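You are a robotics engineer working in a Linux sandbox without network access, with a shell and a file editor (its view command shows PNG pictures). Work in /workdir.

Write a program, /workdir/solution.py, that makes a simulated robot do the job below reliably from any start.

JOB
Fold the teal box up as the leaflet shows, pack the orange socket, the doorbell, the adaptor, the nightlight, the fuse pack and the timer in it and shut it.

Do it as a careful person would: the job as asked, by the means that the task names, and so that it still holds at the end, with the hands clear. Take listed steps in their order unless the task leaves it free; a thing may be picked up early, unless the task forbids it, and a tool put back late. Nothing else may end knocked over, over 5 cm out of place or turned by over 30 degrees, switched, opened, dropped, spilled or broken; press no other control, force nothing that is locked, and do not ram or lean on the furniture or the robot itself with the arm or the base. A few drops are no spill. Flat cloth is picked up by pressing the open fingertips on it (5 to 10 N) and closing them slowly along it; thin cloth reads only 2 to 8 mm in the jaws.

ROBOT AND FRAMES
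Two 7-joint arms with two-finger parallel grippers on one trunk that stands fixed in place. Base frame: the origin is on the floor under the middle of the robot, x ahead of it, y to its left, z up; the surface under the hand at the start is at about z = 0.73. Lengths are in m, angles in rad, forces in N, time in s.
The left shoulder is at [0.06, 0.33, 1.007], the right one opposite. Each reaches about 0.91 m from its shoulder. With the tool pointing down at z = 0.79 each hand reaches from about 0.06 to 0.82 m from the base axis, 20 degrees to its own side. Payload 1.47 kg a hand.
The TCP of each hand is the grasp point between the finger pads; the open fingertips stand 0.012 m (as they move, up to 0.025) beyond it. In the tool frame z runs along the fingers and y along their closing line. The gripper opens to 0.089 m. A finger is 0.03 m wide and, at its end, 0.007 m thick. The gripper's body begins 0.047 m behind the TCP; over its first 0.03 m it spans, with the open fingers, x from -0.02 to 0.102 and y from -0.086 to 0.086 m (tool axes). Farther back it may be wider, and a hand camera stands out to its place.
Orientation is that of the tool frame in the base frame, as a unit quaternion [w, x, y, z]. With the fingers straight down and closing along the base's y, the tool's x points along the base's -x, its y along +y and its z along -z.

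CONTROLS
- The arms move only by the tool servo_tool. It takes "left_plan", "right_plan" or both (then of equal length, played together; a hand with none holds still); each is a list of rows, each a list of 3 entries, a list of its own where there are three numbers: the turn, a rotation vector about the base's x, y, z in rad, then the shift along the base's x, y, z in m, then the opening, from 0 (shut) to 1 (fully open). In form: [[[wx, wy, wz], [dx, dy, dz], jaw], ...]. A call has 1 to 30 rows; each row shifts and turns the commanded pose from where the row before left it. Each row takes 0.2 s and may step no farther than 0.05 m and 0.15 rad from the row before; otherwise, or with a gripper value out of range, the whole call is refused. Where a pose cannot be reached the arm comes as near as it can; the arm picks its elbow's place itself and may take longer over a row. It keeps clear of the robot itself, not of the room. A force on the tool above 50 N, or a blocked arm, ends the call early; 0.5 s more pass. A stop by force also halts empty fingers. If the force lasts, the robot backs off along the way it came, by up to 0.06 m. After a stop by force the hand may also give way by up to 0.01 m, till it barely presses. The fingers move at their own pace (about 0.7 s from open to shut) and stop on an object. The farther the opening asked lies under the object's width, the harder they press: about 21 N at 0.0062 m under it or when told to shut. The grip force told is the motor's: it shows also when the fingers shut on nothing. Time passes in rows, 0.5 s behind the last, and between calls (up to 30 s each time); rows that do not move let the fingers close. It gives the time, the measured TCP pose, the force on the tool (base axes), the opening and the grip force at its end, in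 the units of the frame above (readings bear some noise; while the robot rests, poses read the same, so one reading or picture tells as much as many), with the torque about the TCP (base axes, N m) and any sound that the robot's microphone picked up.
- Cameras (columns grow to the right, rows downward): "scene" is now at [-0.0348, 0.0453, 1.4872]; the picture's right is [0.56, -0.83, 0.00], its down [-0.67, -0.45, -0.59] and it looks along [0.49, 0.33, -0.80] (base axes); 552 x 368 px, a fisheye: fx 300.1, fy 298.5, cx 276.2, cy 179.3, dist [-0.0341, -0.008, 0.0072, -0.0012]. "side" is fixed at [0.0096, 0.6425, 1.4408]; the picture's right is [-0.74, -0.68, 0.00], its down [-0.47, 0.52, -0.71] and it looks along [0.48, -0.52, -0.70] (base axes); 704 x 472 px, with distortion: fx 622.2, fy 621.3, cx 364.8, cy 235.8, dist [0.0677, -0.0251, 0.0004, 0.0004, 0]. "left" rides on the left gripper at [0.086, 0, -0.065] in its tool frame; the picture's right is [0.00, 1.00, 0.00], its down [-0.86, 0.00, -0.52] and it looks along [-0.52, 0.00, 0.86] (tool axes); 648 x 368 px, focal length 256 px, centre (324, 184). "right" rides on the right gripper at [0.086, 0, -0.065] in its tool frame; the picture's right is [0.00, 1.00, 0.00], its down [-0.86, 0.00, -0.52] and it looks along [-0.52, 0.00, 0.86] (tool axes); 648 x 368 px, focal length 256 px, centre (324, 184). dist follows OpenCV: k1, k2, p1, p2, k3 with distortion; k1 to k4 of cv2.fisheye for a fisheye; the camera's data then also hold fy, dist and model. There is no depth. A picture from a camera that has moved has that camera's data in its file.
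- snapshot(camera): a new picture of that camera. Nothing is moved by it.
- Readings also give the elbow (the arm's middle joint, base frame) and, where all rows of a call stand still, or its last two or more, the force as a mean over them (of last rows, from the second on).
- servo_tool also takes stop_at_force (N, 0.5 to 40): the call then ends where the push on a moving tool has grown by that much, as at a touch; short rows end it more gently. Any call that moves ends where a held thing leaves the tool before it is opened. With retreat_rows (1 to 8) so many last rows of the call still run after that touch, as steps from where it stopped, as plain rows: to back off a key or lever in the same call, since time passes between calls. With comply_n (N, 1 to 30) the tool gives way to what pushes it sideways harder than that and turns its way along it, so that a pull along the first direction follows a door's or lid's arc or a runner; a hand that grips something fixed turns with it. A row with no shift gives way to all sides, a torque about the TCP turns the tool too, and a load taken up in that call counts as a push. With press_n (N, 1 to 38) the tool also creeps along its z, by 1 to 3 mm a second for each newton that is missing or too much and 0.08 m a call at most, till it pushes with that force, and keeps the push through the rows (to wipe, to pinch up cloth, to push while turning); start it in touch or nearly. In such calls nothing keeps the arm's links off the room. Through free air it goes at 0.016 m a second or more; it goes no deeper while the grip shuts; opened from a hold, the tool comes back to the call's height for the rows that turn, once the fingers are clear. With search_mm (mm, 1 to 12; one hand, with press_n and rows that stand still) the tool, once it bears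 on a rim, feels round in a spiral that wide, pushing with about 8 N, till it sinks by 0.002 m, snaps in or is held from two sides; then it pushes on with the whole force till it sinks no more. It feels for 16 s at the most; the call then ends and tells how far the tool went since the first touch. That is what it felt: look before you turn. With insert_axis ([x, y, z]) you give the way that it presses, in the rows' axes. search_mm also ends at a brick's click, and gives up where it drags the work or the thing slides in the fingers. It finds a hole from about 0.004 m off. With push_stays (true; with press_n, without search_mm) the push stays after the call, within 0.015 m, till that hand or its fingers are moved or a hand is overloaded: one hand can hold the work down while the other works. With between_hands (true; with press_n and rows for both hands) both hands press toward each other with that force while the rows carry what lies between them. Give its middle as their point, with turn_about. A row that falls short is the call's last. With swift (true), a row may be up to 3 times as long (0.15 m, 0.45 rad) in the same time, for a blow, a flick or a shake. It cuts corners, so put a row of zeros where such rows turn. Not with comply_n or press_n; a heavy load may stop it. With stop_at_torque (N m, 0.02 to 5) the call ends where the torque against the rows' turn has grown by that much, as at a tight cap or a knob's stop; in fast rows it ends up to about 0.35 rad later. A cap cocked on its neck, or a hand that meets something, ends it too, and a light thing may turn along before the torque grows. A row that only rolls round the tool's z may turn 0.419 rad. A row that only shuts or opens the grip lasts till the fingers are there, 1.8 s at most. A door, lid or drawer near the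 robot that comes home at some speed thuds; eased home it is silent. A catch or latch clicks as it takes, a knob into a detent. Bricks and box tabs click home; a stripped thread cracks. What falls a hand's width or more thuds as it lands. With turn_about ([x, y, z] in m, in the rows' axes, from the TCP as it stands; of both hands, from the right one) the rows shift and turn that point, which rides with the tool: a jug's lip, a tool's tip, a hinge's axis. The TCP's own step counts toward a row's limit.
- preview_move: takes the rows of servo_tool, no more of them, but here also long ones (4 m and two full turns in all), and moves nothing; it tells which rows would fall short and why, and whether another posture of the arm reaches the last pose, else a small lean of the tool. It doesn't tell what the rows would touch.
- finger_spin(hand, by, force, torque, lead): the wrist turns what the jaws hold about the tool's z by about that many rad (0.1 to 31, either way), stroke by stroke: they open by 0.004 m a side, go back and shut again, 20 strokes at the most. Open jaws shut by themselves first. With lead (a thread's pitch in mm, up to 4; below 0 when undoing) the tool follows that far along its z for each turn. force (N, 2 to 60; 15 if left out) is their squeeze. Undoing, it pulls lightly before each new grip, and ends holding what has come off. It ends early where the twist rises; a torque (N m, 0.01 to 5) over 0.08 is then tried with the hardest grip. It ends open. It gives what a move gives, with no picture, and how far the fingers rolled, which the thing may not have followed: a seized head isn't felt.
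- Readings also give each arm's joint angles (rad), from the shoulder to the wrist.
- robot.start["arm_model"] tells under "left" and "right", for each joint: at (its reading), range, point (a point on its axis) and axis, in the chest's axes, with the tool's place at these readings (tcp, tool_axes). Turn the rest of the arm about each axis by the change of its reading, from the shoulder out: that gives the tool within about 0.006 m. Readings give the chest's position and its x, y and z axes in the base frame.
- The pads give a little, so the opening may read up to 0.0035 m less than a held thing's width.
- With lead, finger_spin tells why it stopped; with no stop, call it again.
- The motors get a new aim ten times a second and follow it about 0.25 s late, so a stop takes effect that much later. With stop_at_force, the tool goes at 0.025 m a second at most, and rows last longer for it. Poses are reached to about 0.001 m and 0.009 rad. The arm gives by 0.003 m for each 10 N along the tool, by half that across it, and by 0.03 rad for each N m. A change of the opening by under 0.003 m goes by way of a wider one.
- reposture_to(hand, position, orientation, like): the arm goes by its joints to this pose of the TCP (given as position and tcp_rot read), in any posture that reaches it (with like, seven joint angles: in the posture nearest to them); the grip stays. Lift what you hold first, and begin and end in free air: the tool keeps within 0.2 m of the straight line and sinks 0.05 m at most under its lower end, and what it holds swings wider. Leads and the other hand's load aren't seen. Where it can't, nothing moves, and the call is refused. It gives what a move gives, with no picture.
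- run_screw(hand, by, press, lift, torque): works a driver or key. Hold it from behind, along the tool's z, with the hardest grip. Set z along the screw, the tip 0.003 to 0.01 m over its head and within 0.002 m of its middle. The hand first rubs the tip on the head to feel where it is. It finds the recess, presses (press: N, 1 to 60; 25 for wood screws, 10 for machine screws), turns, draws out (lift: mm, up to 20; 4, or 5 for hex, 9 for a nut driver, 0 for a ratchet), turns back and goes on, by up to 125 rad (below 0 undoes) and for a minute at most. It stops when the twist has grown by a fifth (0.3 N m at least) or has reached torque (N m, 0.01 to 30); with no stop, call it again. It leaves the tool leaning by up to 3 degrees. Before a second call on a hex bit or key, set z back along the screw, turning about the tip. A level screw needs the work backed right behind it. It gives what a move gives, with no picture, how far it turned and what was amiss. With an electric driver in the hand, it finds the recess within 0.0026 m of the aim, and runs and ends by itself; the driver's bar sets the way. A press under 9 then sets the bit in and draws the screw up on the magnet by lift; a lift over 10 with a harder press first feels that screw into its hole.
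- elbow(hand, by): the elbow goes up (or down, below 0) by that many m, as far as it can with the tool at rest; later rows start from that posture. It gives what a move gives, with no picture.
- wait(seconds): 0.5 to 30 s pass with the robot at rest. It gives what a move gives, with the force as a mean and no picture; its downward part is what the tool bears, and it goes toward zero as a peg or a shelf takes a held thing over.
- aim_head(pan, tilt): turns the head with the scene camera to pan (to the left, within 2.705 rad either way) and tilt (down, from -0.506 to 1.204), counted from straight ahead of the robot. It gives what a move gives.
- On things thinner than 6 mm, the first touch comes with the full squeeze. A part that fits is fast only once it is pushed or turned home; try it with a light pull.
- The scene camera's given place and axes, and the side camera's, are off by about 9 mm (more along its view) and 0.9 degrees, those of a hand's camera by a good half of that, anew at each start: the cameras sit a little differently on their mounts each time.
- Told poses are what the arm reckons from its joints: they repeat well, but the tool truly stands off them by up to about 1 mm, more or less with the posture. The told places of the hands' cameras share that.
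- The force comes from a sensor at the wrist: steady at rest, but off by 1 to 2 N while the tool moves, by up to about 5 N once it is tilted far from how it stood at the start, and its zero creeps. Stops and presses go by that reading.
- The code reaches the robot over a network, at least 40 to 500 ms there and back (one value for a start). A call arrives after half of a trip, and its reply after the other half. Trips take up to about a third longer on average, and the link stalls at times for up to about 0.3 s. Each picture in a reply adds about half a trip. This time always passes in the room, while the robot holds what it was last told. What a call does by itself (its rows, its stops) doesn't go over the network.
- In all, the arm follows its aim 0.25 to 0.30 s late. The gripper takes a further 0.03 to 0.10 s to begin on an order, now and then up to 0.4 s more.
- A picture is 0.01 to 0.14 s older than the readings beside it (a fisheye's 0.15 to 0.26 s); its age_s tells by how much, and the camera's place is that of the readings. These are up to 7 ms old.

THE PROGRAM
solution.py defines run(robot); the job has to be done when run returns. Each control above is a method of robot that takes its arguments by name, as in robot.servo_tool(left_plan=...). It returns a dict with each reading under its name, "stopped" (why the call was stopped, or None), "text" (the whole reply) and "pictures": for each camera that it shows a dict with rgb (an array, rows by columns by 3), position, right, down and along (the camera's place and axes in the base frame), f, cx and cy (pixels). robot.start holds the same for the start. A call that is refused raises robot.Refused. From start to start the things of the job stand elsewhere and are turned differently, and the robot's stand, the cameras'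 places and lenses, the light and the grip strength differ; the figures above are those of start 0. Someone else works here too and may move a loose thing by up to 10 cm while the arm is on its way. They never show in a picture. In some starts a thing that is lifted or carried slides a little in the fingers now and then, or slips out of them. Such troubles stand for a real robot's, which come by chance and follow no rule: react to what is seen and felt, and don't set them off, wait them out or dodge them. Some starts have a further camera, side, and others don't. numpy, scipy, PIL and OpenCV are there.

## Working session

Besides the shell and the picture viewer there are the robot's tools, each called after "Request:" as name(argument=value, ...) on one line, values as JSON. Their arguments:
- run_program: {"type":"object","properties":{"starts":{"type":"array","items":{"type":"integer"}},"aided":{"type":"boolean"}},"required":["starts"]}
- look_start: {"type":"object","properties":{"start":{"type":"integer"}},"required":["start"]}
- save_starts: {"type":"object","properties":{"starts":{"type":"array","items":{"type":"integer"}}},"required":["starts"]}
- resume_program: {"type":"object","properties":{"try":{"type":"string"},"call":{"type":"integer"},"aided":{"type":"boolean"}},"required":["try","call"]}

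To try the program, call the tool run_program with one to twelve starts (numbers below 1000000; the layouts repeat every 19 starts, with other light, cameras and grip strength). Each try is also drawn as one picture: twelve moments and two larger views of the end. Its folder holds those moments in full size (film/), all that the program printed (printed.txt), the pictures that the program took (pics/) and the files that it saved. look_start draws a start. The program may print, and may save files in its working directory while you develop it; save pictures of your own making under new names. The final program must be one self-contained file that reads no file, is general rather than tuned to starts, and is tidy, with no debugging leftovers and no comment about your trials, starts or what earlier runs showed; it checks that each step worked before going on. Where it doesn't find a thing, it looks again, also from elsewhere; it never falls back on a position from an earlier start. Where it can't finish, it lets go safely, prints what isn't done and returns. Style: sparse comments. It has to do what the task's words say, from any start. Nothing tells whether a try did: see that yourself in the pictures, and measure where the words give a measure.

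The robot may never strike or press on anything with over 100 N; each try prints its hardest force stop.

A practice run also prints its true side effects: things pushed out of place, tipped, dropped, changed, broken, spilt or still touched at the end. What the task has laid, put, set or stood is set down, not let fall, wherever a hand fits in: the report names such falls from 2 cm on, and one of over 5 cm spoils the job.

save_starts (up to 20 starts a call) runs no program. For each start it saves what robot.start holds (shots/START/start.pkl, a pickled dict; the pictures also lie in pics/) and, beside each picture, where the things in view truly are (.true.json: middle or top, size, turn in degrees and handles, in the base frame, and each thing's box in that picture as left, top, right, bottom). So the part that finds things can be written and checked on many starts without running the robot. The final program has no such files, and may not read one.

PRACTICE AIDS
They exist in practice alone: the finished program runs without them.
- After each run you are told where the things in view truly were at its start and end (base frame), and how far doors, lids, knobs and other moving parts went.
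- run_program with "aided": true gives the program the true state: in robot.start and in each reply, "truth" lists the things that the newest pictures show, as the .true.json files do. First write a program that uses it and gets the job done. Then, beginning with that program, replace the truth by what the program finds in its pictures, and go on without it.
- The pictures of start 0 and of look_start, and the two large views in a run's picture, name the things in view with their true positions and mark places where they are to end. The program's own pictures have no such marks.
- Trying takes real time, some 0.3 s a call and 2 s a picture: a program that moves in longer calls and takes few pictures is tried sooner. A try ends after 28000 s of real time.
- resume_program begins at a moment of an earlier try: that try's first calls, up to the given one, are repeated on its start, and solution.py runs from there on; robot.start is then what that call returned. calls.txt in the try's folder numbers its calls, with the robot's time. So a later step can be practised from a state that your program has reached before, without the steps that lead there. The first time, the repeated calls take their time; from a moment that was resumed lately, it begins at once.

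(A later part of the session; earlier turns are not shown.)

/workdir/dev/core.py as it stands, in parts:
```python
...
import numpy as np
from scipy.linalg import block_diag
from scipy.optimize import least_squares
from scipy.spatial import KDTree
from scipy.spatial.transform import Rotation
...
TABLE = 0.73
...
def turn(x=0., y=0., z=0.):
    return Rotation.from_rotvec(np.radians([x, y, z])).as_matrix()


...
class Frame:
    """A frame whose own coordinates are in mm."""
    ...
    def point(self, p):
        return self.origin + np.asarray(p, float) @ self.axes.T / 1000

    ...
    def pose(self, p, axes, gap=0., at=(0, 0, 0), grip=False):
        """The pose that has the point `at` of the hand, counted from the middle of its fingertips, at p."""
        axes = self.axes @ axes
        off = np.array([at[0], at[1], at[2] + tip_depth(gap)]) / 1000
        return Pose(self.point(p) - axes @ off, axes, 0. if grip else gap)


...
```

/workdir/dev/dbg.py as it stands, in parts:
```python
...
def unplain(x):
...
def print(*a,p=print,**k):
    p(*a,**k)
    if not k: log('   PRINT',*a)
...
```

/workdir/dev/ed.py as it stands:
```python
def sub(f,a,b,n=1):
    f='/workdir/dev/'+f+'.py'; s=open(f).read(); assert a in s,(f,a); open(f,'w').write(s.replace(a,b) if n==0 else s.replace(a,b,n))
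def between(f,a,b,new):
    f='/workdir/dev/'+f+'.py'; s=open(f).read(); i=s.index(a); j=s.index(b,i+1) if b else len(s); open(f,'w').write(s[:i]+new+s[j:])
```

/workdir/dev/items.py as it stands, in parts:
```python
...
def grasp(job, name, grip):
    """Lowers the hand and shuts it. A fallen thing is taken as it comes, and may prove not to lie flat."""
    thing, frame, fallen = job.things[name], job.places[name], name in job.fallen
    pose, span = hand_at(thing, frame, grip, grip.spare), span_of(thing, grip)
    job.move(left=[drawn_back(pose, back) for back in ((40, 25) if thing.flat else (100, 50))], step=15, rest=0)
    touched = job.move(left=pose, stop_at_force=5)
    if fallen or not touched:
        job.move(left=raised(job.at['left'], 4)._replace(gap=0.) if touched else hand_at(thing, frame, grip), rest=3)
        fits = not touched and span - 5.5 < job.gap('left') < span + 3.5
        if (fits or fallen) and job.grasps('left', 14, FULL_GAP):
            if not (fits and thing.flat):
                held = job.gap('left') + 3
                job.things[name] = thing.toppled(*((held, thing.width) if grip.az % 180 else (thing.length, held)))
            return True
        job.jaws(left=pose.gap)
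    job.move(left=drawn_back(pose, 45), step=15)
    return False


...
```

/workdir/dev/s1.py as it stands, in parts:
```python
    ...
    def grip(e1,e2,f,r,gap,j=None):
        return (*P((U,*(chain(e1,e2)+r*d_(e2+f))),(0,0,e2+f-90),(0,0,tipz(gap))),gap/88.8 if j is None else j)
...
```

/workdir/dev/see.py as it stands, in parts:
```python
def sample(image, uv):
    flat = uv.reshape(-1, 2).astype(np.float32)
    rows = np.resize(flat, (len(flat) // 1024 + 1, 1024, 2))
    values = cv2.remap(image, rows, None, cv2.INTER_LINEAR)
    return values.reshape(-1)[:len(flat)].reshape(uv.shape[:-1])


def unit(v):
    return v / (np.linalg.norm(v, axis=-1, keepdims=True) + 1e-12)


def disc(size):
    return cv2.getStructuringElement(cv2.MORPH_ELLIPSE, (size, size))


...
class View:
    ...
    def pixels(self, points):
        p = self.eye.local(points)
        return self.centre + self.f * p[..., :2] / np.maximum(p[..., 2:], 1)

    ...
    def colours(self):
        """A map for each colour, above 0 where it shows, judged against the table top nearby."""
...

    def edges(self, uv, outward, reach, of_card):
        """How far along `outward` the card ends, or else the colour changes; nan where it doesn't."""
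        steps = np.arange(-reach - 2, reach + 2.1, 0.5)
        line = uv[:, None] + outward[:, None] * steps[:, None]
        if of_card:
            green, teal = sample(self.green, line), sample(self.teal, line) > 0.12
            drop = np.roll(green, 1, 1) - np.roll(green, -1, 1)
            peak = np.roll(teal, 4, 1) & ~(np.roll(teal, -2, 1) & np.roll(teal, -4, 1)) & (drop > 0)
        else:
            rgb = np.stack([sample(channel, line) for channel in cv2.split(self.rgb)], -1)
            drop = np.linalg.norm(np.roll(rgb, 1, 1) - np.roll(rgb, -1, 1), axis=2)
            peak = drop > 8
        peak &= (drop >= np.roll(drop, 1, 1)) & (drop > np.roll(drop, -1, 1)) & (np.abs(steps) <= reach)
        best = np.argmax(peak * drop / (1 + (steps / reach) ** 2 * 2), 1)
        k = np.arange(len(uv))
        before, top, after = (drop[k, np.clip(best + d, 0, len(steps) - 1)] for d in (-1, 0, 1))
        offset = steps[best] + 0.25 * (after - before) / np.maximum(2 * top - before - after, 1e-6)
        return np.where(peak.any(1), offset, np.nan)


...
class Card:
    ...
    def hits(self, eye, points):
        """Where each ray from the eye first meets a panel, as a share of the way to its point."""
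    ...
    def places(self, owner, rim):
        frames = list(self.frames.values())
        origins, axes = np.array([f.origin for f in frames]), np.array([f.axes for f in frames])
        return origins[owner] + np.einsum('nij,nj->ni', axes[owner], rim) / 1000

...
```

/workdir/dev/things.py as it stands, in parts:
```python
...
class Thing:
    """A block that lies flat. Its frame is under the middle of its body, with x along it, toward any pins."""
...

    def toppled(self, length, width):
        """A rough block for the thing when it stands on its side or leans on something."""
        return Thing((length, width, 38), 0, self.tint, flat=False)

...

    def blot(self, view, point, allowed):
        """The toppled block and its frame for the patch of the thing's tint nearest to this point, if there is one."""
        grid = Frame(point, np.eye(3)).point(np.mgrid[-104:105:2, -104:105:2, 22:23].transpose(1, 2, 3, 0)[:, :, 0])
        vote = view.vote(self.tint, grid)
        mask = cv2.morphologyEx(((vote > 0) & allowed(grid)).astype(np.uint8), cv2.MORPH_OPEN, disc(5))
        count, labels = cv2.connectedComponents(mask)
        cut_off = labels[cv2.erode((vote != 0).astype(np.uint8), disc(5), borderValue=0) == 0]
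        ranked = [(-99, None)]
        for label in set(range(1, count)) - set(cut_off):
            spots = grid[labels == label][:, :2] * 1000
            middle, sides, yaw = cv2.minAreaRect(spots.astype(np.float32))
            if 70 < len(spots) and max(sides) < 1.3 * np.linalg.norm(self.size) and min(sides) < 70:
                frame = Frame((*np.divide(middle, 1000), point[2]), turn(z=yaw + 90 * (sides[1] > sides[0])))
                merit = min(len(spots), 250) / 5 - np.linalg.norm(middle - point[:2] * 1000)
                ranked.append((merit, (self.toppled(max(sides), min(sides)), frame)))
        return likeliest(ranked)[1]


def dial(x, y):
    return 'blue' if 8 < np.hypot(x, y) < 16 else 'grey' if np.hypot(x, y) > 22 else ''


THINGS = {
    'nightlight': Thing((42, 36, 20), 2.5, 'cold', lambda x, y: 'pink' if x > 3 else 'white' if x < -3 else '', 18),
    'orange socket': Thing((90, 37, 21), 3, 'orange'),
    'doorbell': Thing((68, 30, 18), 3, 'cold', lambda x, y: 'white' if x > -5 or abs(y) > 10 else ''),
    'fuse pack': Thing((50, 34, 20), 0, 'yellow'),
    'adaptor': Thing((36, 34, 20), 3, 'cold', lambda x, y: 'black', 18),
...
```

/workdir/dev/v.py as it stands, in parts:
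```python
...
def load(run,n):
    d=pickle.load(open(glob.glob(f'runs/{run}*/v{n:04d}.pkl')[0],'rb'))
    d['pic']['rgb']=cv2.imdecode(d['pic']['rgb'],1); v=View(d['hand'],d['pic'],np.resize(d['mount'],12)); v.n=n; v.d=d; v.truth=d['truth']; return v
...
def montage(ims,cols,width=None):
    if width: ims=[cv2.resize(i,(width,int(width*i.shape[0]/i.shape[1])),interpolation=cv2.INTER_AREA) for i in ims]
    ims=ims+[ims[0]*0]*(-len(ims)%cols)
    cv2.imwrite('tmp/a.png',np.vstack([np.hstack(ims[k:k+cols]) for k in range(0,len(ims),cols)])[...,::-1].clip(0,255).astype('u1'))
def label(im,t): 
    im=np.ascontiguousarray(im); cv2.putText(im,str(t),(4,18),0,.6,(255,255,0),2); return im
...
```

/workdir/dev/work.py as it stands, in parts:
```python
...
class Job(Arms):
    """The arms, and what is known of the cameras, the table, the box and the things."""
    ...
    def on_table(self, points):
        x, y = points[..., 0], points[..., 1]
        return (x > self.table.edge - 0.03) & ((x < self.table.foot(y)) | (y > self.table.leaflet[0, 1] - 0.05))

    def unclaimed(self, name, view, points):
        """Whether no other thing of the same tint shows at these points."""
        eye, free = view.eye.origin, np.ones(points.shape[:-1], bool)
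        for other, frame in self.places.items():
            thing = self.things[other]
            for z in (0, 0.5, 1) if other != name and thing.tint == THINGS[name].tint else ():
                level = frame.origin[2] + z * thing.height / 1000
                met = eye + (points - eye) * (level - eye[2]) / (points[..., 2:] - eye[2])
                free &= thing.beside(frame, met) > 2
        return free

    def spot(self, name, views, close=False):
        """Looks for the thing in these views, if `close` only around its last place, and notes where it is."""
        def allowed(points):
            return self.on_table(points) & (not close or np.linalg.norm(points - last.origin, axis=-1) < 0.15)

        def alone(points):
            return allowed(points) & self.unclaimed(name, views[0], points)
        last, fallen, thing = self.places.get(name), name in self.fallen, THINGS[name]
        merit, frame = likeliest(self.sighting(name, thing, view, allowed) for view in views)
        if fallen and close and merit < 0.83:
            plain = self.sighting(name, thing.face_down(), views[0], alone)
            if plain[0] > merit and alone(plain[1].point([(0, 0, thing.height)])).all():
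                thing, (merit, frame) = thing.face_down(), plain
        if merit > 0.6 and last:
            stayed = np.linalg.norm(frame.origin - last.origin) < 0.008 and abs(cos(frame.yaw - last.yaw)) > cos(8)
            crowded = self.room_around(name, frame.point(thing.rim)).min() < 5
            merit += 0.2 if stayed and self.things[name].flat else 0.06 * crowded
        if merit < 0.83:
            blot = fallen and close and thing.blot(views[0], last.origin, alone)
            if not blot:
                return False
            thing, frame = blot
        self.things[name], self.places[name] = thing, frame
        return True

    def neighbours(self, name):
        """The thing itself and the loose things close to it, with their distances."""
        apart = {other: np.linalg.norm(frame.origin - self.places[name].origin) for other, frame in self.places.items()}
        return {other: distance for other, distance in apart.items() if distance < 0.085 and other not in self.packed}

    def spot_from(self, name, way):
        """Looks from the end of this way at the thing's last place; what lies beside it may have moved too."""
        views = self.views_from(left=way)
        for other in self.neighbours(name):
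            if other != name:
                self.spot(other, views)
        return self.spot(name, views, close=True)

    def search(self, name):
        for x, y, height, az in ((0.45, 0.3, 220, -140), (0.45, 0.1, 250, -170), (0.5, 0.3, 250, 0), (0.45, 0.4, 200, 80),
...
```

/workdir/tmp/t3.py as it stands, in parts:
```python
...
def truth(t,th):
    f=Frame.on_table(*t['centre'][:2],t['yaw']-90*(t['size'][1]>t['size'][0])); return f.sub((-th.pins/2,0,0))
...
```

```bash
cd /workdir; cat dev/lg; for s in 107 112 108; do echo "=== $s"; W=150 dev/lg 063_start$s 'FAILED|NOT DONE|LOST|MOVED|False|PRINT|END|FORCED|fallen' | head -32; done
```

```text
#!/bin/bash
# lg RUN [pattern]
for d in runs/$1*; do echo "## $d"; grep -E "${2:-FAILED|NOT DONE|LOST|MOVED|False|PRINT|END|Error}" $d/log.txt | sed 's/ J\[[^]]*\]//g' | cut -c1-${W:-200}; done
=== 107
## runs/063_start107
   spot adaptor True fallen v44 0s up MOVED 80 [527.4 200.2] 164 err [2.  0.9] -0 z10/10
   spot adaptor True fallen v46 0s up [527.1 200.3] 164 err [2.4 0.9] -0 z10/10
   spot adaptor True fallen v48 0s up [527.3 200.3] 164 err [2.3 0.9] -0 z10/10
   spot adaptor True fallen v59 0s up [580.  364.6] 180 err [2.  0.4] -0 z10/10
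   FORCED DROP 324
   spot doorbell False fallen v327 1s up 
   spot doorbell False fallen v329 1s up 
   spot doorbell False fallen v331 1s up 
   spot doorbell False fallen v334 0s up 
   spot doorbell False fallen v336 0s up 
   spot doorbell False fallen v339 0s up 
   spot doorbell False fallen v341 0s up 
   spot doorbell False fallen v344 0s up 
   spot doorbell False fallen v347 0s up 
   spot doorbell False fallen v349 0s up 
   spot doorbell False fallen v352 0s up 
   PRINT Trouble while trying to pack the things: the doorbell was not found
   NOT DONE
   spot doorbell False fallen v366 1s up 
   spot doorbell False fallen v369 1s up 
   spot doorbell False fallen v371 1s up 
   spot doorbell False fallen v373 1s up 
   spot doorbell False fallen v376 0s up 
   spot doorbell False fallen v378 0s up 
   spot doorbell False fallen v382 0s up 
   spot doorbell False fallen v385 0s up 
   spot doorbell False fallen v390 0s up 
   spot doorbell False fallen v395 0s up 
   spot doorbell False fallen v398 0s up 
   spot doorbell False fallen v401 0s up 
   PRINT Trouble while trying to pack the things: the doorbell was not found
=== 112
## runs/063_start112
   spot doorbell False fallen v380 0s up 
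   spot doorbell False fallen v382 1s up 
   spot doorbell False fallen v384 1s up 
   spot doorbell False fallen v387 0s up 
   spot doorbell False fallen v389 0s up 
   spot doorbell False fallen v392 0s up 
   spot doorbell False fallen v394 0s up 
   spot doorbell False fallen v397 0s up 
   spot doorbell False fallen v400 0s up 
   spot doorbell False fallen v402 0s up 
   spot doorbell False fallen v405 0s up 
   PRINT Trouble while trying to pack the things: the doorbell was not found
   NOT DONE
   spot doorbell False fallen v419 1s up 
   spot doorbell False fallen v422 1s up 
   spot doorbell False fallen v424 1s up 
   spot doorbell False fallen v426 0s up 
   spot doorbell False fallen v428 0s up 
   spot doorbell False fallen v430 0s up 
   spot doorbell False fallen v433 0s up 
   spot doorbell False fallen v435 0s up 
   spot doorbell False fallen v438 0s up 
   spot doorbell False fallen v443 0s up 
   spot doorbell False fallen v445 0s up 
   spot doorbell False fallen v448 0s up 
   PRINT Trouble while trying to pack the things: the doorbell was not found
   NOT DONE
   spot doorbell False fallen v463 1s up 
   spot doorbell False fallen v466 1s up 
   spot doorbell False fallen v468 1s up 
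   spot doorbell False fallen v470 0s up 
=== 108
## runs/063_start108
   FORCED DROP 334
   spot orange socket True fallen v337 0s BLOT 77x36 MOVED 40 [334.  145.3] 87 err [-5.3 -0.2] -1 z19/10
   spot orange socket True fallen v339 0s up [333.4 142.2] 88 err [-2.2 -0.7] 0 z10/10
   spot orange socket True fallen v341 0s up [333.1 141.2] 88 err [-1.2 -0.9] 0 z10/10
   spot orange socket True fallen v343 0s BLOT 75x35 [333.5 144.4] 88 err [-4.4 -0.7] -0 z19/10
   spot orange socket True fallen v345 0s up [333.2 142.3] 88 err [-2.3 -0.9] 0 z10/10
   spot orange socket True fallen v347 0s up [333.4 141. ] -92 err [-1.  -0.6] -0 z10/10
   spot orange socket True fallen v358 0s up [310.  290.1] 90 err [-1.1 -0. ] -0 z10/10
   spot orange socket True fallen v360 0s up [310.1 290.4] 90 err [-1.4  0.1] -0 z10/10
   spot orange socket True fallen v362 0s up [310.1 290.5] 90 err [-1.5  0.1] -0 z10/10
   FORCED DROP 368
   spot orange socket False fallen v371 0s up 
   spot orange socket True fallen v373 0s BLOT 110x54 MOVED 52 [321.9  69.9] 100 tray[68.8 16.1  0. ] err [-11.9 -19.1] 10 z19/39
   spot orange socket True fallen v375 0s BLOT 128x46 MOVED 19 [336.9  81.9] 90 tray[80.8  1.1  0. ] err [-23.9  -4.1] 0 z19/39
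   spot orange socket True fallen v377 0s BLOT 102x44 MOVED 12 [340.9  70.9] 90 tray[69.8 -2.9  0. ] err [-12.9  -0.1] 0 z19/39
   spot orange socket True fallen v390 0s up MOVED 20 [291.3 358.3] 36 err [0.4 0. ] 0 z11/10
   spot orange socket True fallen v392 0s up [291.6 358.5] 36 err [0.8 0. ] -0 z11/10
   spot orange socket True fallen v394 0s up [291.4 358.2] 36 err [ 0.5 -0. ] -0 z11/10
   spot orange socket True fallen v405 0s up [308.8 365.7] -0 err [-0.2  0.7] -0 z10/10
   spot orange socket True fallen v407 0s up [308.7 365.7] -1 err [-0.3  0.7] -1 z10/10
   spot orange socket True fallen v409 0s up [309.2 365.6] -0 err [0.2 0.6] -0 z10/10
   FORCED DROP 416
   spot orange socket True fallen v419 0s up MOVED 40 [345.7  43.8] 92 tray[42.8 -7.7  3. ] err [ 0.8 -0.7] -0 z13/13
   FORCED DROP 449
   spot fuse pack True fallen v452 0s up MOVED 76 [341.5 160.5] 78 err [-0.4 -0.6] -0 z10/10
   spot fuse pack True fallen v454 0s up [341.6 160.9] 78 err [-0.8 -0.6] -0 z10/10
   spot fuse pack True fallen v456 0s up [341.7 160.8] 78 err [-0.7 -0.5] -0 z10/10
   spot fuse pack True fallen v469 0s up [344.3 -33.7] 89 tray[-34.5  -6.4   3. ] err [-1.3 -0.7] -1 z13/13
   PRINT Trouble while trying to tuck the flap in: the flap does not go in
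   NOT DONE
   PRINT Trouble while trying to tuck the flap in: the flap does not go in
```

```bash
cd /workdir && W=150 dev/lg 063_start108 '^   spot|^== 1[456]|PRINT|FORCED' | sed -n '/FORCED DROP 416/,$p' | head -50; python3 dev/v.py 063_start107:327,329 063_start112:380,382 063_start108:419,469 c=2 w=648
```

```text
   FORCED DROP 416
   spot orange socket True fallen v419 0s up MOVED 40 [345.7  43.8] 92 tray[42.8 -7.7  3. ] err [ 0.8 -0.7] -0 z13/13
   spot timer True [700.9 275.5] -1 err [-0.1 -0.5] -1
   spot doorbell True [625.4 276.1] 90 err [-0.1  0.4] -0
   spot timer True [698.6 275.2] -1 err [-2.4 -0.8] -1
   spot doorbell True [625.7 275.8] 90 err [0.2 0.7] -0
   spot doorbell True [293.4  -3.7] 90 tray[-4.6 44.7  3. ] err [-0.3  0.4] -0
   spot fuse pack True [385.4 275.9] 89 err [-0.9 -0.6] -1
   spot fuse pack True [385.4 275.9] 90 err [-0.9 -0.6] -0
   FORCED DROP 449
   spot fuse pack True fallen v452 0s up MOVED 76 [341.5 160.5] 78 err [-0.4 -0.6] -0 z10/10
   spot fuse pack True fallen v454 0s up [341.6 160.9] 78 err [-0.8 -0.6] -0 z10/10
   spot fuse pack True fallen v456 0s up [341.7 160.8] 78 err [-0.7 -0.5] -0 z10/10
   spot fuse pack True fallen v469 0s up [344.3 -33.7] 89 tray[-34.5  -6.4   3. ] err [-1.3 -0.7] -1 z13/13
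   spot adaptor True [476.5 306.5] 44 err [ 0.5 -0.7] -1
   spot adaptor True [476.8 306.5] 45 err [ 0.7 -0.9] -0
   spot adaptor True [337.8 -47.7] -0 tray[-48.4   0.3  24. ] err [0.8 0.3] -0
   spot timer True [701.1 275.7] -1 err [ 0.1 -0.3] -1
   spot timer True [701.4 275.5] -0 err [ 0.4 -0.5] -0
   spot timer True [340.6  60.9] -90 tray[59.7 -2.6 24. ] err [-0.9 -0.4] -0
== 15 lower the lid call 518 t 1040
== 16 tuck the flap in call 530 t 1088
   PRINT Trouble while trying to tuck the flap in: the flap does not go in
   PRINT Trouble while trying to tuck the flap in: the flap does not go in
   PRINT Trouble while trying to tuck the flap in: the flap does not go in
   PRINT Trouble while trying to tuck the flap in: the flap does not go in
```

View /workdir/tmp/a.png

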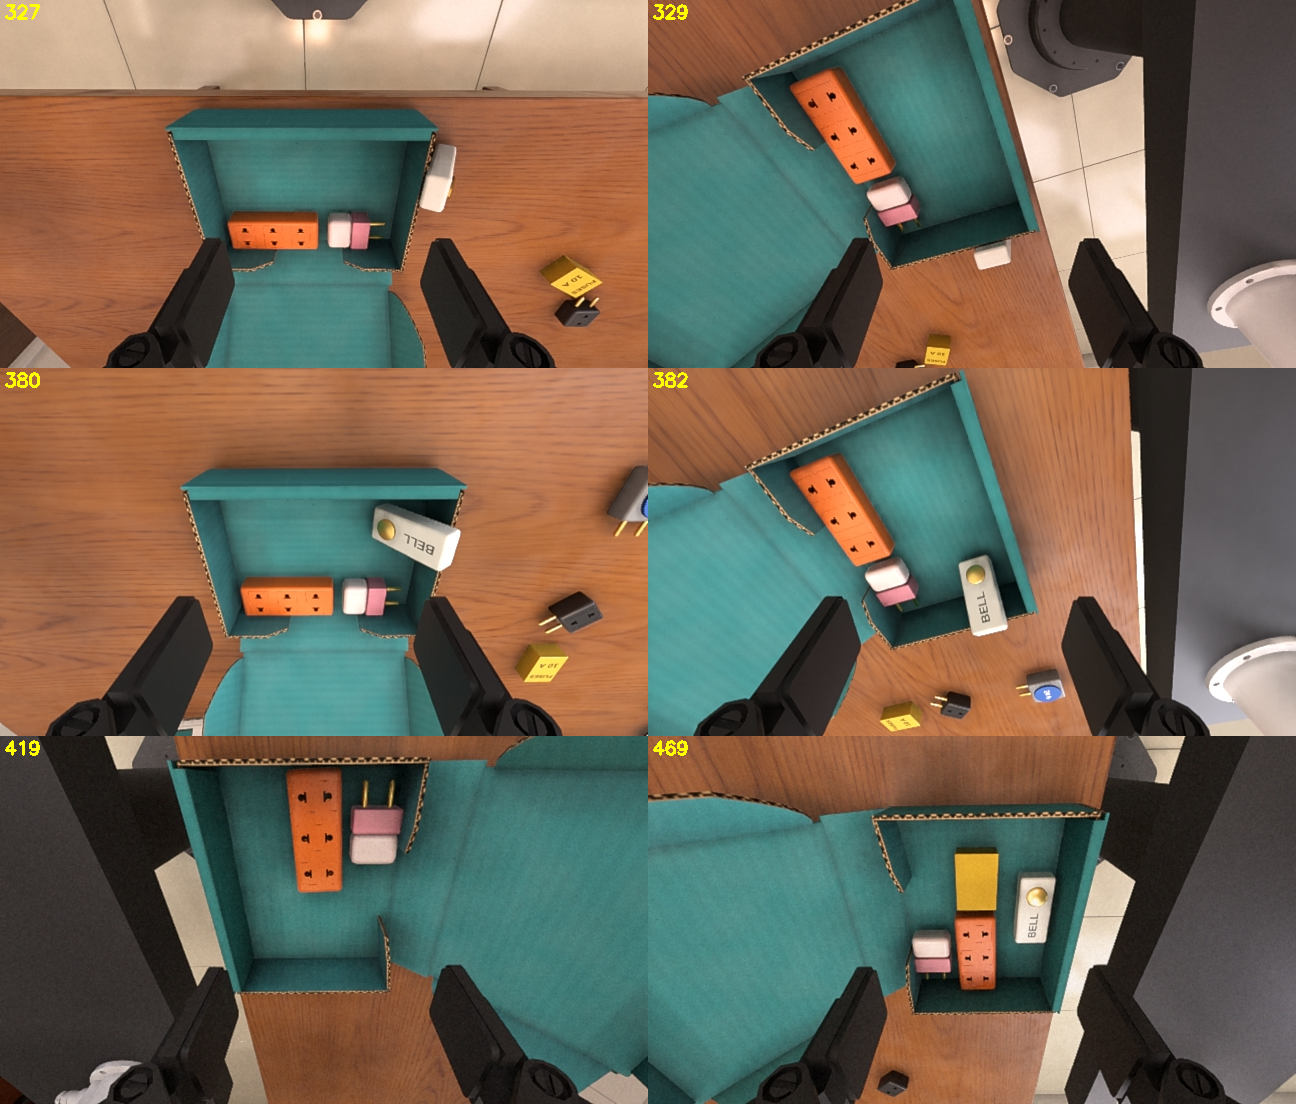

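```bash
cd /workdir && mkdir -p tmp/bak063 && cp dev/*.py tmp/bak063/ && cat tmp/t40.py && cat dev/ed.py && cat dev/v.py && python3 -c "
import scipy,numpy,cv2;print(scipy.__version__,numpy.__version__,cv2.__version__)"; for s in 106 109 110 111 113 114 115 116 117; do echo "=== $s"; W=130 dev/lg 063_start$s 'FAILED|NOT DONE|LOST|False|PRINT|FORCED|BLOT|MOVED' | tail -n +2 | head -14; done
```

```text
exec(open('dev/v.py').read().split("\nif __name")[0])
import time
def job_from(run,step):
    d=unplain(pickle.load(open(glob.glob(f'runs/{run}*/state{step}.pkl')[0],'rb'))); j=Job.__new__(Job); vars(j).update(d); return j
if __name__=='__main__':
    j=job_from('062_start103',14)
    for name,(u,v,yaw,az,push) in SLOTS.items():
        thing=THINGS[name]; own=j.box.sub((u,v,CARD),turn(z=yaw))
        if j.packed:
            around=obstacles(j,name); lying=np.vstack([j.places[o].point(p) for o in j.packed for p in (j.things[o].top,j.things[o].shell)])
            for a in (0,180):
                g=Grip(az+a,0,0,12); f=own.sub((0,push,0)); pose=hand_at(thing,f,g,4)
                print(name,a,round(thing.beside(own,lying).min(),1),round(clearance(pose,around),1),within_reach('left',pose))
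        j.places[name]=own; j.packed.append(name)
    j=job_from('062_start103',14)
    for name,(u,v,yaw,az,push) in SLOTS.items():
        t=time.time(); r=choose_slot(j,name,Grip(az,0,0,12),[]); print(name,r,round(time.time()-t,2))
        if name=='fuse pack':
            b=[]
            for k in range(5):
                b.append(r[0]); r2=choose_slot(j,name,Grip(az,0,0,12),b); print('   blocked',r2); b[-1]=b[-1]; r,r0=r2,r if k==0 else r0
            r=r0
        j.places[name]=j.box.sub(np.add(r[0],(0,-3.5*(name=='doorbell'),0)),turn(z=r[1])); j.packed.append(name)
def sub(f,a,b,n=1):
    f='/workdir/dev/'+f+'.py'; s=open(f).read(); assert a in s,(f,a); open(f,'w').write(s.replace(a,b) if n==0 else s.replace(a,b,n))
def between(f,a,b,new):
    f='/workdir/dev/'+f+'.py'; s=open(f).read(); i=s.index(a); j=s.index(b,i+1) if b else len(s); open(f,'w').write(s[:i]+new+s[j:])
import sys,pickle,json,glob,os
os.chdir('/workdir')
STATE=''
exec(''.join(open(f'dev/{n}.py').read() for n in 'core see things table work items fold main dbg'.split()))
def load(run,n):
    d=pickle.load(open(glob.glob(f'runs/{run}*/v{n:04d}.pkl')[0],'rb'))
    d['pic']['rgb']=cv2.imdecode(d['pic']['rgb'],1); v=View(d['hand'],d['pic'],np.resize(d['mount'],12)); v.n=n; v.d=d; v.truth=d['truth']; return v
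def numbers(run): return sorted(int(f[-8:-4]) for f in glob.glob(f'runs/{run}*/v*.pkl'))
def montage(ims,cols,width=None):
    if width: ims=[cv2.resize(i,(width,int(width*i.shape[0]/i.shape[1])),interpolation=cv2.INTER_AREA) for i in ims]
    ims=ims+[ims[0]*0]*(-len(ims)%cols)
    cv2.imwrite('tmp/a.png',np.vstack([np.hstack(ims[k:k+cols]) for k in range(0,len(ims),cols)])[...,::-1].clip(0,255).astype('u1'))
def label(im,t): 
    im=np.ascontiguousarray(im); cv2.putText(im,str(t),(4,18),0,.6,(255,255,0),2); return im
if __name__=='__main__':
    o=dict(a.split('=') for a in sys.argv[1:] if '=' in a); ims=[]
    for a in sys.argv[1:]:
        if '=' not in a:
            run,ns=a.split(':'); ims+=[label(load(run,int(n)).d['pic']['rgb'],n) for n in ns.split(',')]
    montage(ims,int(o.get('c',2)),int(o.get('w',648)))
1.16.1 2.3.5 4.12.0
=== 106
   spot orange socket True fallen v109 0s up MOVED 37 [432.   54.7] 160 err [-1.1 -0.1] -1 z11/10
   spot orange socket True fallen v344 0s up MOVED 64 [455.  317.5] 141 err [-1.1 -0.2] 0 z11/10
   FORCED DROP 392
   spot doorbell True fallen v396 0s up MOVED 56 [344.7 137.4] 101 err [0.7 0.6] -0 z9/10
   FORCED DROP 462
   spot adaptor True fallen v465 1s down MOVED 53 [371.7  31.7] -10 tray[32.1  7.1  3. ] err [-2.3 -0.7] -100 z13/13
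   FORCED DROP 476
   spot timer True fallen v479 1s BLOT 48x28 MOVED 42 [358.7 118.4] 180 err [5.4 2.4] 89 z19/10
   spot timer True fallen v481 1s BLOT 44x34 [360.7 115.4] 180 err [2.4 0.4] 89 z19/10
   FORCED DROP 503
   spot timer True fallen v506 1s BLOT 50x34 MOVED 47 [367.9 122.9] 180 err [3.4 3.4] 98 z19/10
=== 109
   spot doorbell True fallen v358 0s up MOVED 89 [357.8 181.8] 89 err [ 1.2 -1.2] 1 z9/10
   FORCED DROP 387
   spot fuse pack True fallen v390 0s BLOT 62x22 MOVED 59 [373.9 116.1] 180 err [-1.2  4.1] 2 z19/17
   spot fuse pack True fallen v393 0s BLOT 52x22 [373.9 117.1] 180 err [-1.3  5.1] 2 z19/17
   spot fuse pack True fallen v405 0s BLOT 52x32 MOVED 9 [374. 283.] 90 err [ 0.4 -0.9] 22 z19/17
   spot fuse pack True fallen v408 0s BLOT 62x20 [374. 284.] 90 err [-0.6 -1.3] 22 z19/17
   spot fuse pack True fallen v420 0s up MOVED 18 [373.2 272.4] 1 err [0.8 0.6] 0 z10/10
   spot timer True fallen v474 0s up MOVED 87 [539.6 251.4] -154 err [ 2.5 -0.6] 0 z9/10
=== 110
   spot adaptor False 
   spot orange socket False 
   spot orange socket True MOVED 91 [271.3 196.4] 0 err [ 1.3 -0.6] 0
   spot adaptor False 
   FORCED DROP 367
   spot doorbell True fallen v370 0s up MOVED 38 [307.3  30.4] 91 tray[32.5 39.8  3. ] err [1.6 1.3] 0 z12/13
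   spot fuse pack True fallen v416 0s up MOVED 29 [400.9 240.9] 113 err [-1.4 -0.4] 0 z10/10
   FORCED DROP 427
   spot fuse pack True fallen v431 0s BLOT 62x23 MOVED 59 [343.7 116. ] 171 err [-0.4 -1.2] 7 z19/17
   spot fuse pack True fallen v434 0s BLOT 54x22 [344.1 115.3] 171 err [-1.  -0.6] 7 z19/17
   spot fuse pack True fallen v450 0s BLOT 60x20 [337.3 280.5] 90 err [0.1 0.6] -65 z19/17
   spot fuse pack True fallen v452 0s BLOT 60x20 [337.3 280.5] 90 err [0.1 0.6] -65 z19/17
   spot fuse pack True fallen v464 0s up MOVED 17 [339.3 258.3] -2 err [-1.3  0.6] -0 z10/10
=== 111
   FORCED DROP 452
   spot timer True fallen v455 1s BLOT 49x45 MOVED 39 [365.3 115. ] 174 err [5.7 1.8] -87 z19/31
   spot timer True fallen v462 1s BLOT 49x39 [363.7 116.2] 173 err [4.8 0. ] -88 z19/31
   spot timer True fallen v475 0s up MOVED 26 [386.  295.5] -10 err [1.8 0.2] -0 z9/10
=== 113
=== 114
   spot orange socket False 
=== 115
   spot timer True fallen v32 0s up MOVED 79 [420.7 194.8] 104 err [ 1.4 -0.9] -0 z9/10
   FORCED DROP 294
   spot nightlight True fallen v297 0s BLOT 40x24 MOVED 20 [372.4 116.1] 180 err [18.   1.5] 96 z19/30
   spot nightlight True fallen v299 0s BLOT 40x26 [374.4 115.1] 180 err [17.2 -0.5] 96 z19/30
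   spot nightlight True fallen v311 0s up MOVED 30 [354.5 279.4] -33 err [16.8 -0.3] 179 z10/10
   spot adaptor False 
   FORCED DROP 389
   spot doorbell True fallen v392 0s up MOVED 31 [341.1  21.9] 85 tray[25.8 38.3  3. ] err [-1.  1.] 1 z12/13
=== 116
   spot doorbell True MOVED 98 [598.6 270.5] -75 err [-0.1  1.5] -0
   spot timer True fallen v103 0s up MOVED 66 [620.5  26.9] 172 err [ 0.5 -0.2] 1 z9/10
   FORCED DROP 380
   spot doorbell True fallen v384 0s up MOVED 38 [393.6 139.3] 82 err [ 1.8 -0.1] 1 z9/10
   FORCED DROP 453
   spot adaptor True fallen v456 0s up MOVED 35 [407.7  34.2] 87 tray[33.1 13.6  3. ] err [0.2 1.5] -4 z13/13
   FORCED DROP 503
   spot timer False fallen v506 0s up 
   spot timer False fallen v508 0s up 
   spot timer True fallen v510 0s down MOVED 124 [486.2 179.6] 95 err [15.5  0.7] -180 z9/10
=== 117
   spot timer False 
   FORCED DROP 420
   spot timer True fallen v423 1s BLOT 52x44 MOVED 45 [398.4 114.5] 0 err [6.5 2.4] 91 z19/31
   spot timer True fallen v426 0s BLOT 48x24 [394.4 120.5] 180 err [ 0.5 -1.7] -89 z19/31
   spot timer True fallen v440 0s up MOVED 20 [419.2 280.9] -19 err [-1.5  0.5] -0 z9/10
   FORCED DROP 452
   spot timer True fallen v455 0s down MOVED 136 [310.9 184.8] 176 err [15.7  3.3] -180 z9/10
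```

```bash
cd /workdir && cat > tmp/e63.py <<'EOF'
exec(open('dev/ed.py').read())
sub('core','from scipy.linalg import block_diag\n','from scipy.linalg import block_diag\nfrom scipy.ndimage import binary_fill_holes, gaussian_filter, label, map_coordinates\n')
sub('see','''    def edges(self, uv''','''    def silhouette(self, colour, points):
        """1 on patches of this colour and -1 off them; 0 on those that, like the fingers, run out of the picture."""
        mask = cv2.morphologyEx((self.colours[colour] > 0).astype(np.uint8), cv2.MORPH_OPEN, disc(3))
        labels = label(mask)[0]
        whole = binary_fill_holes(mask & ~np.isin(labels, np.append(labels[[0, -1]], labels[:, [0, -1]])))
        return sample(np.where(whole, 1, mask - 1.).astype(np.float32), self.pixels(points))

    def edges(self, uv''')
between('things','    def blot(self','\n\ndef dial','''    def inside(self, hull, seed):
        """The middle and the axes with which the thing best fills a hull of 4 mm cells around this one."""
        body = np.mgrid[-1:1:7j, -1:1:4j, -1:1:3j].reshape(3, -1) * np.divide(self.size, 8)[:, None]
        chance = np.random.default_rng(0)
        middles, turns = np.tile(seed, (3000, 1)), Rotation.random(3000, chance)
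        for spread in np.geomspace(2.5, 0.2, 9):
            middles = middles + chance.normal(0, spread, middles.shape)
            turns = Rotation.from_rotvec(chance.normal(0, spread / 8, middles.shape)) * turns
            cells = np.moveaxis(middles[..., None] + turns.as_matrix() @ body, 1, 0)
            merits = map_coordinates(hull, cells, order=1, cval=-1).mean(1)
            best = np.repeat(np.argsort(-merits)[:150], 20)
            middles, turns = middles[best], turns[best]
        return merits.max(), middles[0], turns[0].as_matrix()

    def upright_block(self, middle, axes):
        """The block round the thing in this pose, with its frame at the height from which it is best gripped."""
        level = axes[:, abs(axes[2]).argmin()]
        yaw = np.degrees(np.arctan2(level[1], level[0]))
        length, width, height = abs(turn(z=-yaw) @ axes) @ self.size
        below = min(20, (middle[2] - TABLE) * 1000)
        frame = Frame(middle - (0, 0, below / 1000), turn(z=yaw + 90 * (width > length)))
        return self.toppled(max(length, width), min(length, width), below + height / 2), frame
''')
sub('things','''    def toppled(self, length, width):''','''    def toppled(self, *size):''')
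sub('things','Thing((length, width, 38), 0','Thing(size, 0')
sub('items','thing.toppled(*((held, thing.width) if grip.az % 180 else (thing.length, held)))','thing.toppled(*((held, thing.width) if grip.az % 180 else (thing.length, held)), 38)')
sub('work','''        """Whether no other thing of the same tint shows at these points."""''','''        """Whether no other thing shows at these points."""''')
sub('work',"if other != name and thing.tint == THINGS[name].tint else ():","if other != name else ():")
sub('work','''            blot = fallen and close and thing.blot(views[0], last.origin, alone)
            if not blot:
                return False
            thing, frame = blot
        self.things[name], self.places[name] = thing, frame
        return True
''','''            return False
        self.things[name], self.places[name] = thing, frame
        return True

    def spot_toppled(self, name, views):
        """Carves out the space that shows the thing's tint from all sides, and fits the thing into it in any pose."""
        thing, corner = THINGS[name], Frame.on_table(*self.places[name].origin[:2] - 0.16, 0)
        grid = corner.point(np.moveaxis(np.mgrid[:81, :81, :25], 0, -1) * 4)
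        votes = np.array([view.silhouette(thing.tint, grid) * self.unclaimed(name, view, grid)
                          * (self.card.hits(view.eye.origin, grid.reshape(-1, 3)) > 1).reshape(grid.shape[:-1])
                          for view in views])
        hull = np.where(votes.min(0) < -0.5, -1, np.minimum(votes.sum(0) / 2, 1) ** 2) * self.on_table(grid)
        mass = gaussian_filter(np.maximum(hull, 0), 3)
        merit, cell, axes = thing.inside(gaussian_filter(hull, 0.6), np.unravel_index(mass.argmax(), mass.shape))
        self.dbg=(merit,corner.point(cell*4),axes,hull)
        if merit > 0.2:
            self.things[name], self.places[name] = thing.upright_block(corner.point(cell * 4), axes)
        return merit > 0.2
''')
EOF
python3 tmp/e63.py; cat > tmp/t50.py <<'EOF'
exec(open('tmp/t40.py').read().split("\nif __name")[0].replace("\\nif __name","\\nif __na"+"me")) if 0 else None
exec(open('dev/v.py').read().split("\nif __name")[0].replace('def label(','def lab('))
import time
def job_from(run,step):
    d=unplain(pickle.load(open(glob.glob(f'runs/{run}*/state{step}.pkl')[0],'rb'))); j=Job.__new__(Job); vars(j).update(d); return j
ims=[]
for a in sys.argv[1:]:
    run,name,ns=a.split(':'); name=[n for n in THINGS if n.startswith(name)][0]; vs=[load(run,int(n)) for n in ns.split(',')]
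    j=job_from(run,2); j.card=unplain(vs[0].d['card']); j.places=unplain(vs[0].d['places'])
    t=time.time(); ok=j.spot_toppled(name,vs); merit,mid,axes,hull=j.dbg; T=vs[-1].truth[name]
    print(a,ok,round(merit,2),f'{time.time()-t:.1f}s','err',(mid-T['centre'])*1000,'z',T['centre'][2],'up',abs(axes[2])*10,np.array(j.things[name].size),round(j.places[name].yaw),T['yaw'],np.array(T['size'])*1000,(hull>.5).sum())
    C=np.array(list(product((-.5,.5),repeat=3)))
    for v in vs[:3]:
        im=cv2.resize(v.d['pic']['rgb'],None,fx=2,fy=2); uv=v.pixels(mid+(C*THINGS[name].size)@axes.T/1000)*2+.5
        for p in range(8):
            for q in range(p):
                if abs(C[p]-C[q]).sum()==1: cv2.line(im,tuple(uv[p].astype(int)),tuple(uv[q].astype(int)),(255,0,255),1)
        c=np.clip(uv.mean(0),(160,130),(1296-160,736-130)).astype(int); ims.append(lab(im[c[1]-130:c[1]+130,c[0]-160:c[0]+160],v.n))
    ims+=[ims[0]*0]*(-len(ims)%3)
montage(ims,6 if len(ims)>12 else 3)
EOF
python3 tmp/t50.py 063_start107:door:327,329,331 063_start112:door:380,382,384 063_start108:orange:371,373 063_start116:timer:506,508,510
```

```text
063_start107:door:327,329,331 False 0.09 0.9s err [-3.1 -5.2  0.4] z 0.765 up [9.2 0.  4. ] [68 30 18] -90 -90.0 [68. 30. 20.] 616
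063_start112:door:380,382,384 True 0.67 0.9s err [1.2 2.2 0.8] z 0.766 up [9.8 2.  0.3] [43.3 20.  56.6] -92 -90.0 [68. 30. 20.] 1442
063_start108:orange:371,373 True 0.63 0.6s err [-4.3  8.4 -4.8] z 0.769 up [2.2 9.4 2.5] [96.7 29.7 49.8] -84 -90.0 [90. 37. 21.] 2833
063_start116:timer:506,508,510 False 0.01 0.9s err [ 1.3 -3.3 -0.1] z 0.74 up [ 0.1  0.3 10. ] [44 44 18] -179 5.0 [44. 62. 21.] 1
```

View /workdir/tmp/a.png

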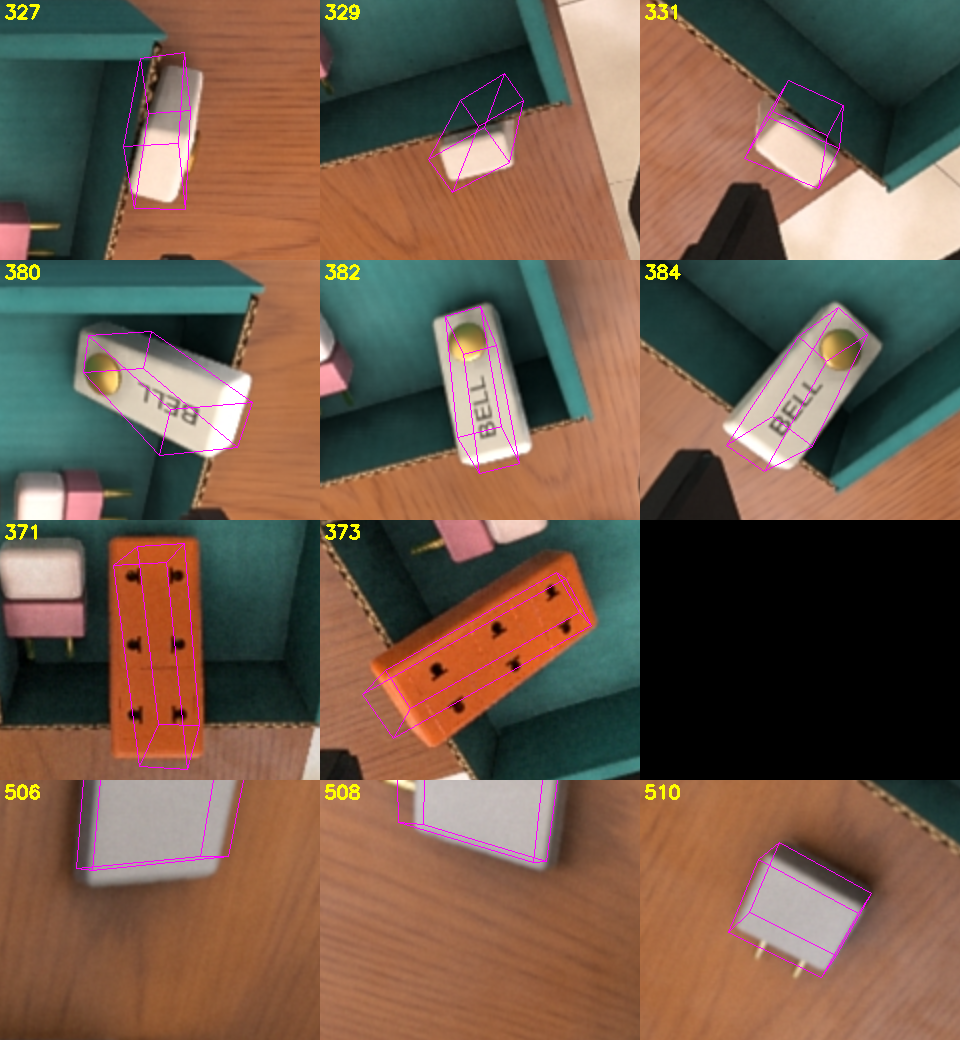

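```bash
cd /workdir && cat > tmp/e64.py <<'EOF'
exec(open('dev/ed.py').read())
between('things','    def inside(self','    def upright_block','''    def posed(self, votes, rays, seed):
        """The middle and axes near `seed` at which the thing covers the silhouettes best, and the share borne out.
        Each view has its direction in `rays`, and its silhouette spread over cells of 4 mm in `votes`."""
        face = np.mgrid[-1:1:2j, -0.9:0.9:5j, -0.9:0.9:5j].reshape(3, -1)
        faces = np.hstack([np.roll(face, k, 0) for k in range(3)]) * np.divide(self.size, 8)[:, None]
        chance = np.random.default_rng(0)
        middles, turns = np.tile(seed, (2000, 1)), Rotation.random(2000, chance)
        for spread in np.geomspace(2, 0.15, 10):
            middles = middles + chance.normal(0, spread, middles.shape)
            turns = Rotation.from_rotvec(chance.normal(0, spread / 8, middles.shape)) * turns
            cells = np.moveaxis(middles[..., None] + turns.as_matrix() @ faces, 1, 0)
            areas = abs(rays @ turns.as_matrix()) / self.size
            seen = np.stack([map_coordinates(vote, cells, order=1, cval=-1).reshape(-1, 3, 50).mean(2) for vote in votes], 1)
            best = np.repeat(np.argsort(-np.sum(areas * seen, (1, 2)))[:100], 20)
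            middles, turns = middles[best], turns[best]
        return middles[0], turns[0].as_matrix(), np.average(seen[best[0]], weights=areas[best[0]])

''')
between('work','    def spot_toppled','    def neighbours','''    def spot_toppled(self, name, views):
        """Finds where the thing's tint shows from all sides, and fits the thing there in any pose."""
        thing, corner = THINGS[name], Frame.on_table(*self.places[name].origin[:2] - 0.16, 0).sub((0, 0, -4))
        grid = corner.point(np.moveaxis(np.mgrid[:81, :81, :27], 0, -1) * 4)
        votes = np.array([view.silhouette(thing.tint, grid) * self.unclaimed(name, view, grid)
                          * (self.card.hits(view.eye.origin, grid.reshape(-1, 3)) > 1).reshape(grid.shape[:-1])
                          for view in views])
        mass = gaussian_filter((votes.min(0) > -0.5) * votes.sum(0) ** 2 * self.on_table(grid), 3)
        seed = np.unravel_index(mass.argmax(), mass.shape)
        cell, axes, share = thing.posed(votes, unit(np.array([view.eye.origin for view in views]) - grid[seed]), seed)
        self.dbg=(share,corner.point(cell*4),axes,mass)
        if share > 0.25:
            self.things[name], self.places[name] = thing.upright_block(corner.point(cell * 4), axes)
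        return share > 0.25

''')
EOF
python3 tmp/e64.py; python3 tmp/t50.py 063_start107:door:327,329,331 063_start112:door:380,382,384 063_start108:orange:371,373 063_start116:timer:506,508,510
```

```text
063_start107:door:327,329,331 True 0.52 1.2s err [-1.   0.8 -4.9] z 0.765 up [8.9 0.1 4.6] [47.2 30.4 54.4] 84 -90.0 [68. 30. 20.] 3128
063_start112:door:380,382,384 True 0.81 1.1s err [ 1.   1.9 -1.7] z 0.766 up [8.  0.3 6. ] [55.2 32.2 53.1] 92 -90.0 [68. 30. 20.] 5421
063_start108:orange:371,373 True 0.8 0.8s err [-3.5  3.1 -2.4] z 0.769 up [4.9 6.4 5.9] [98.8 40.5 60. ] 90 -90.0 [90. 37. 21.] 7208
063_start116:timer:506,508,510 True 0.27 1.2s err [ 0.8 -4.  -2.8] z 0.74 up [ 0.8  0.2 10. ] [45.3 44.3 18.3] -88 5.0 [44. 62. 21.] 902
```

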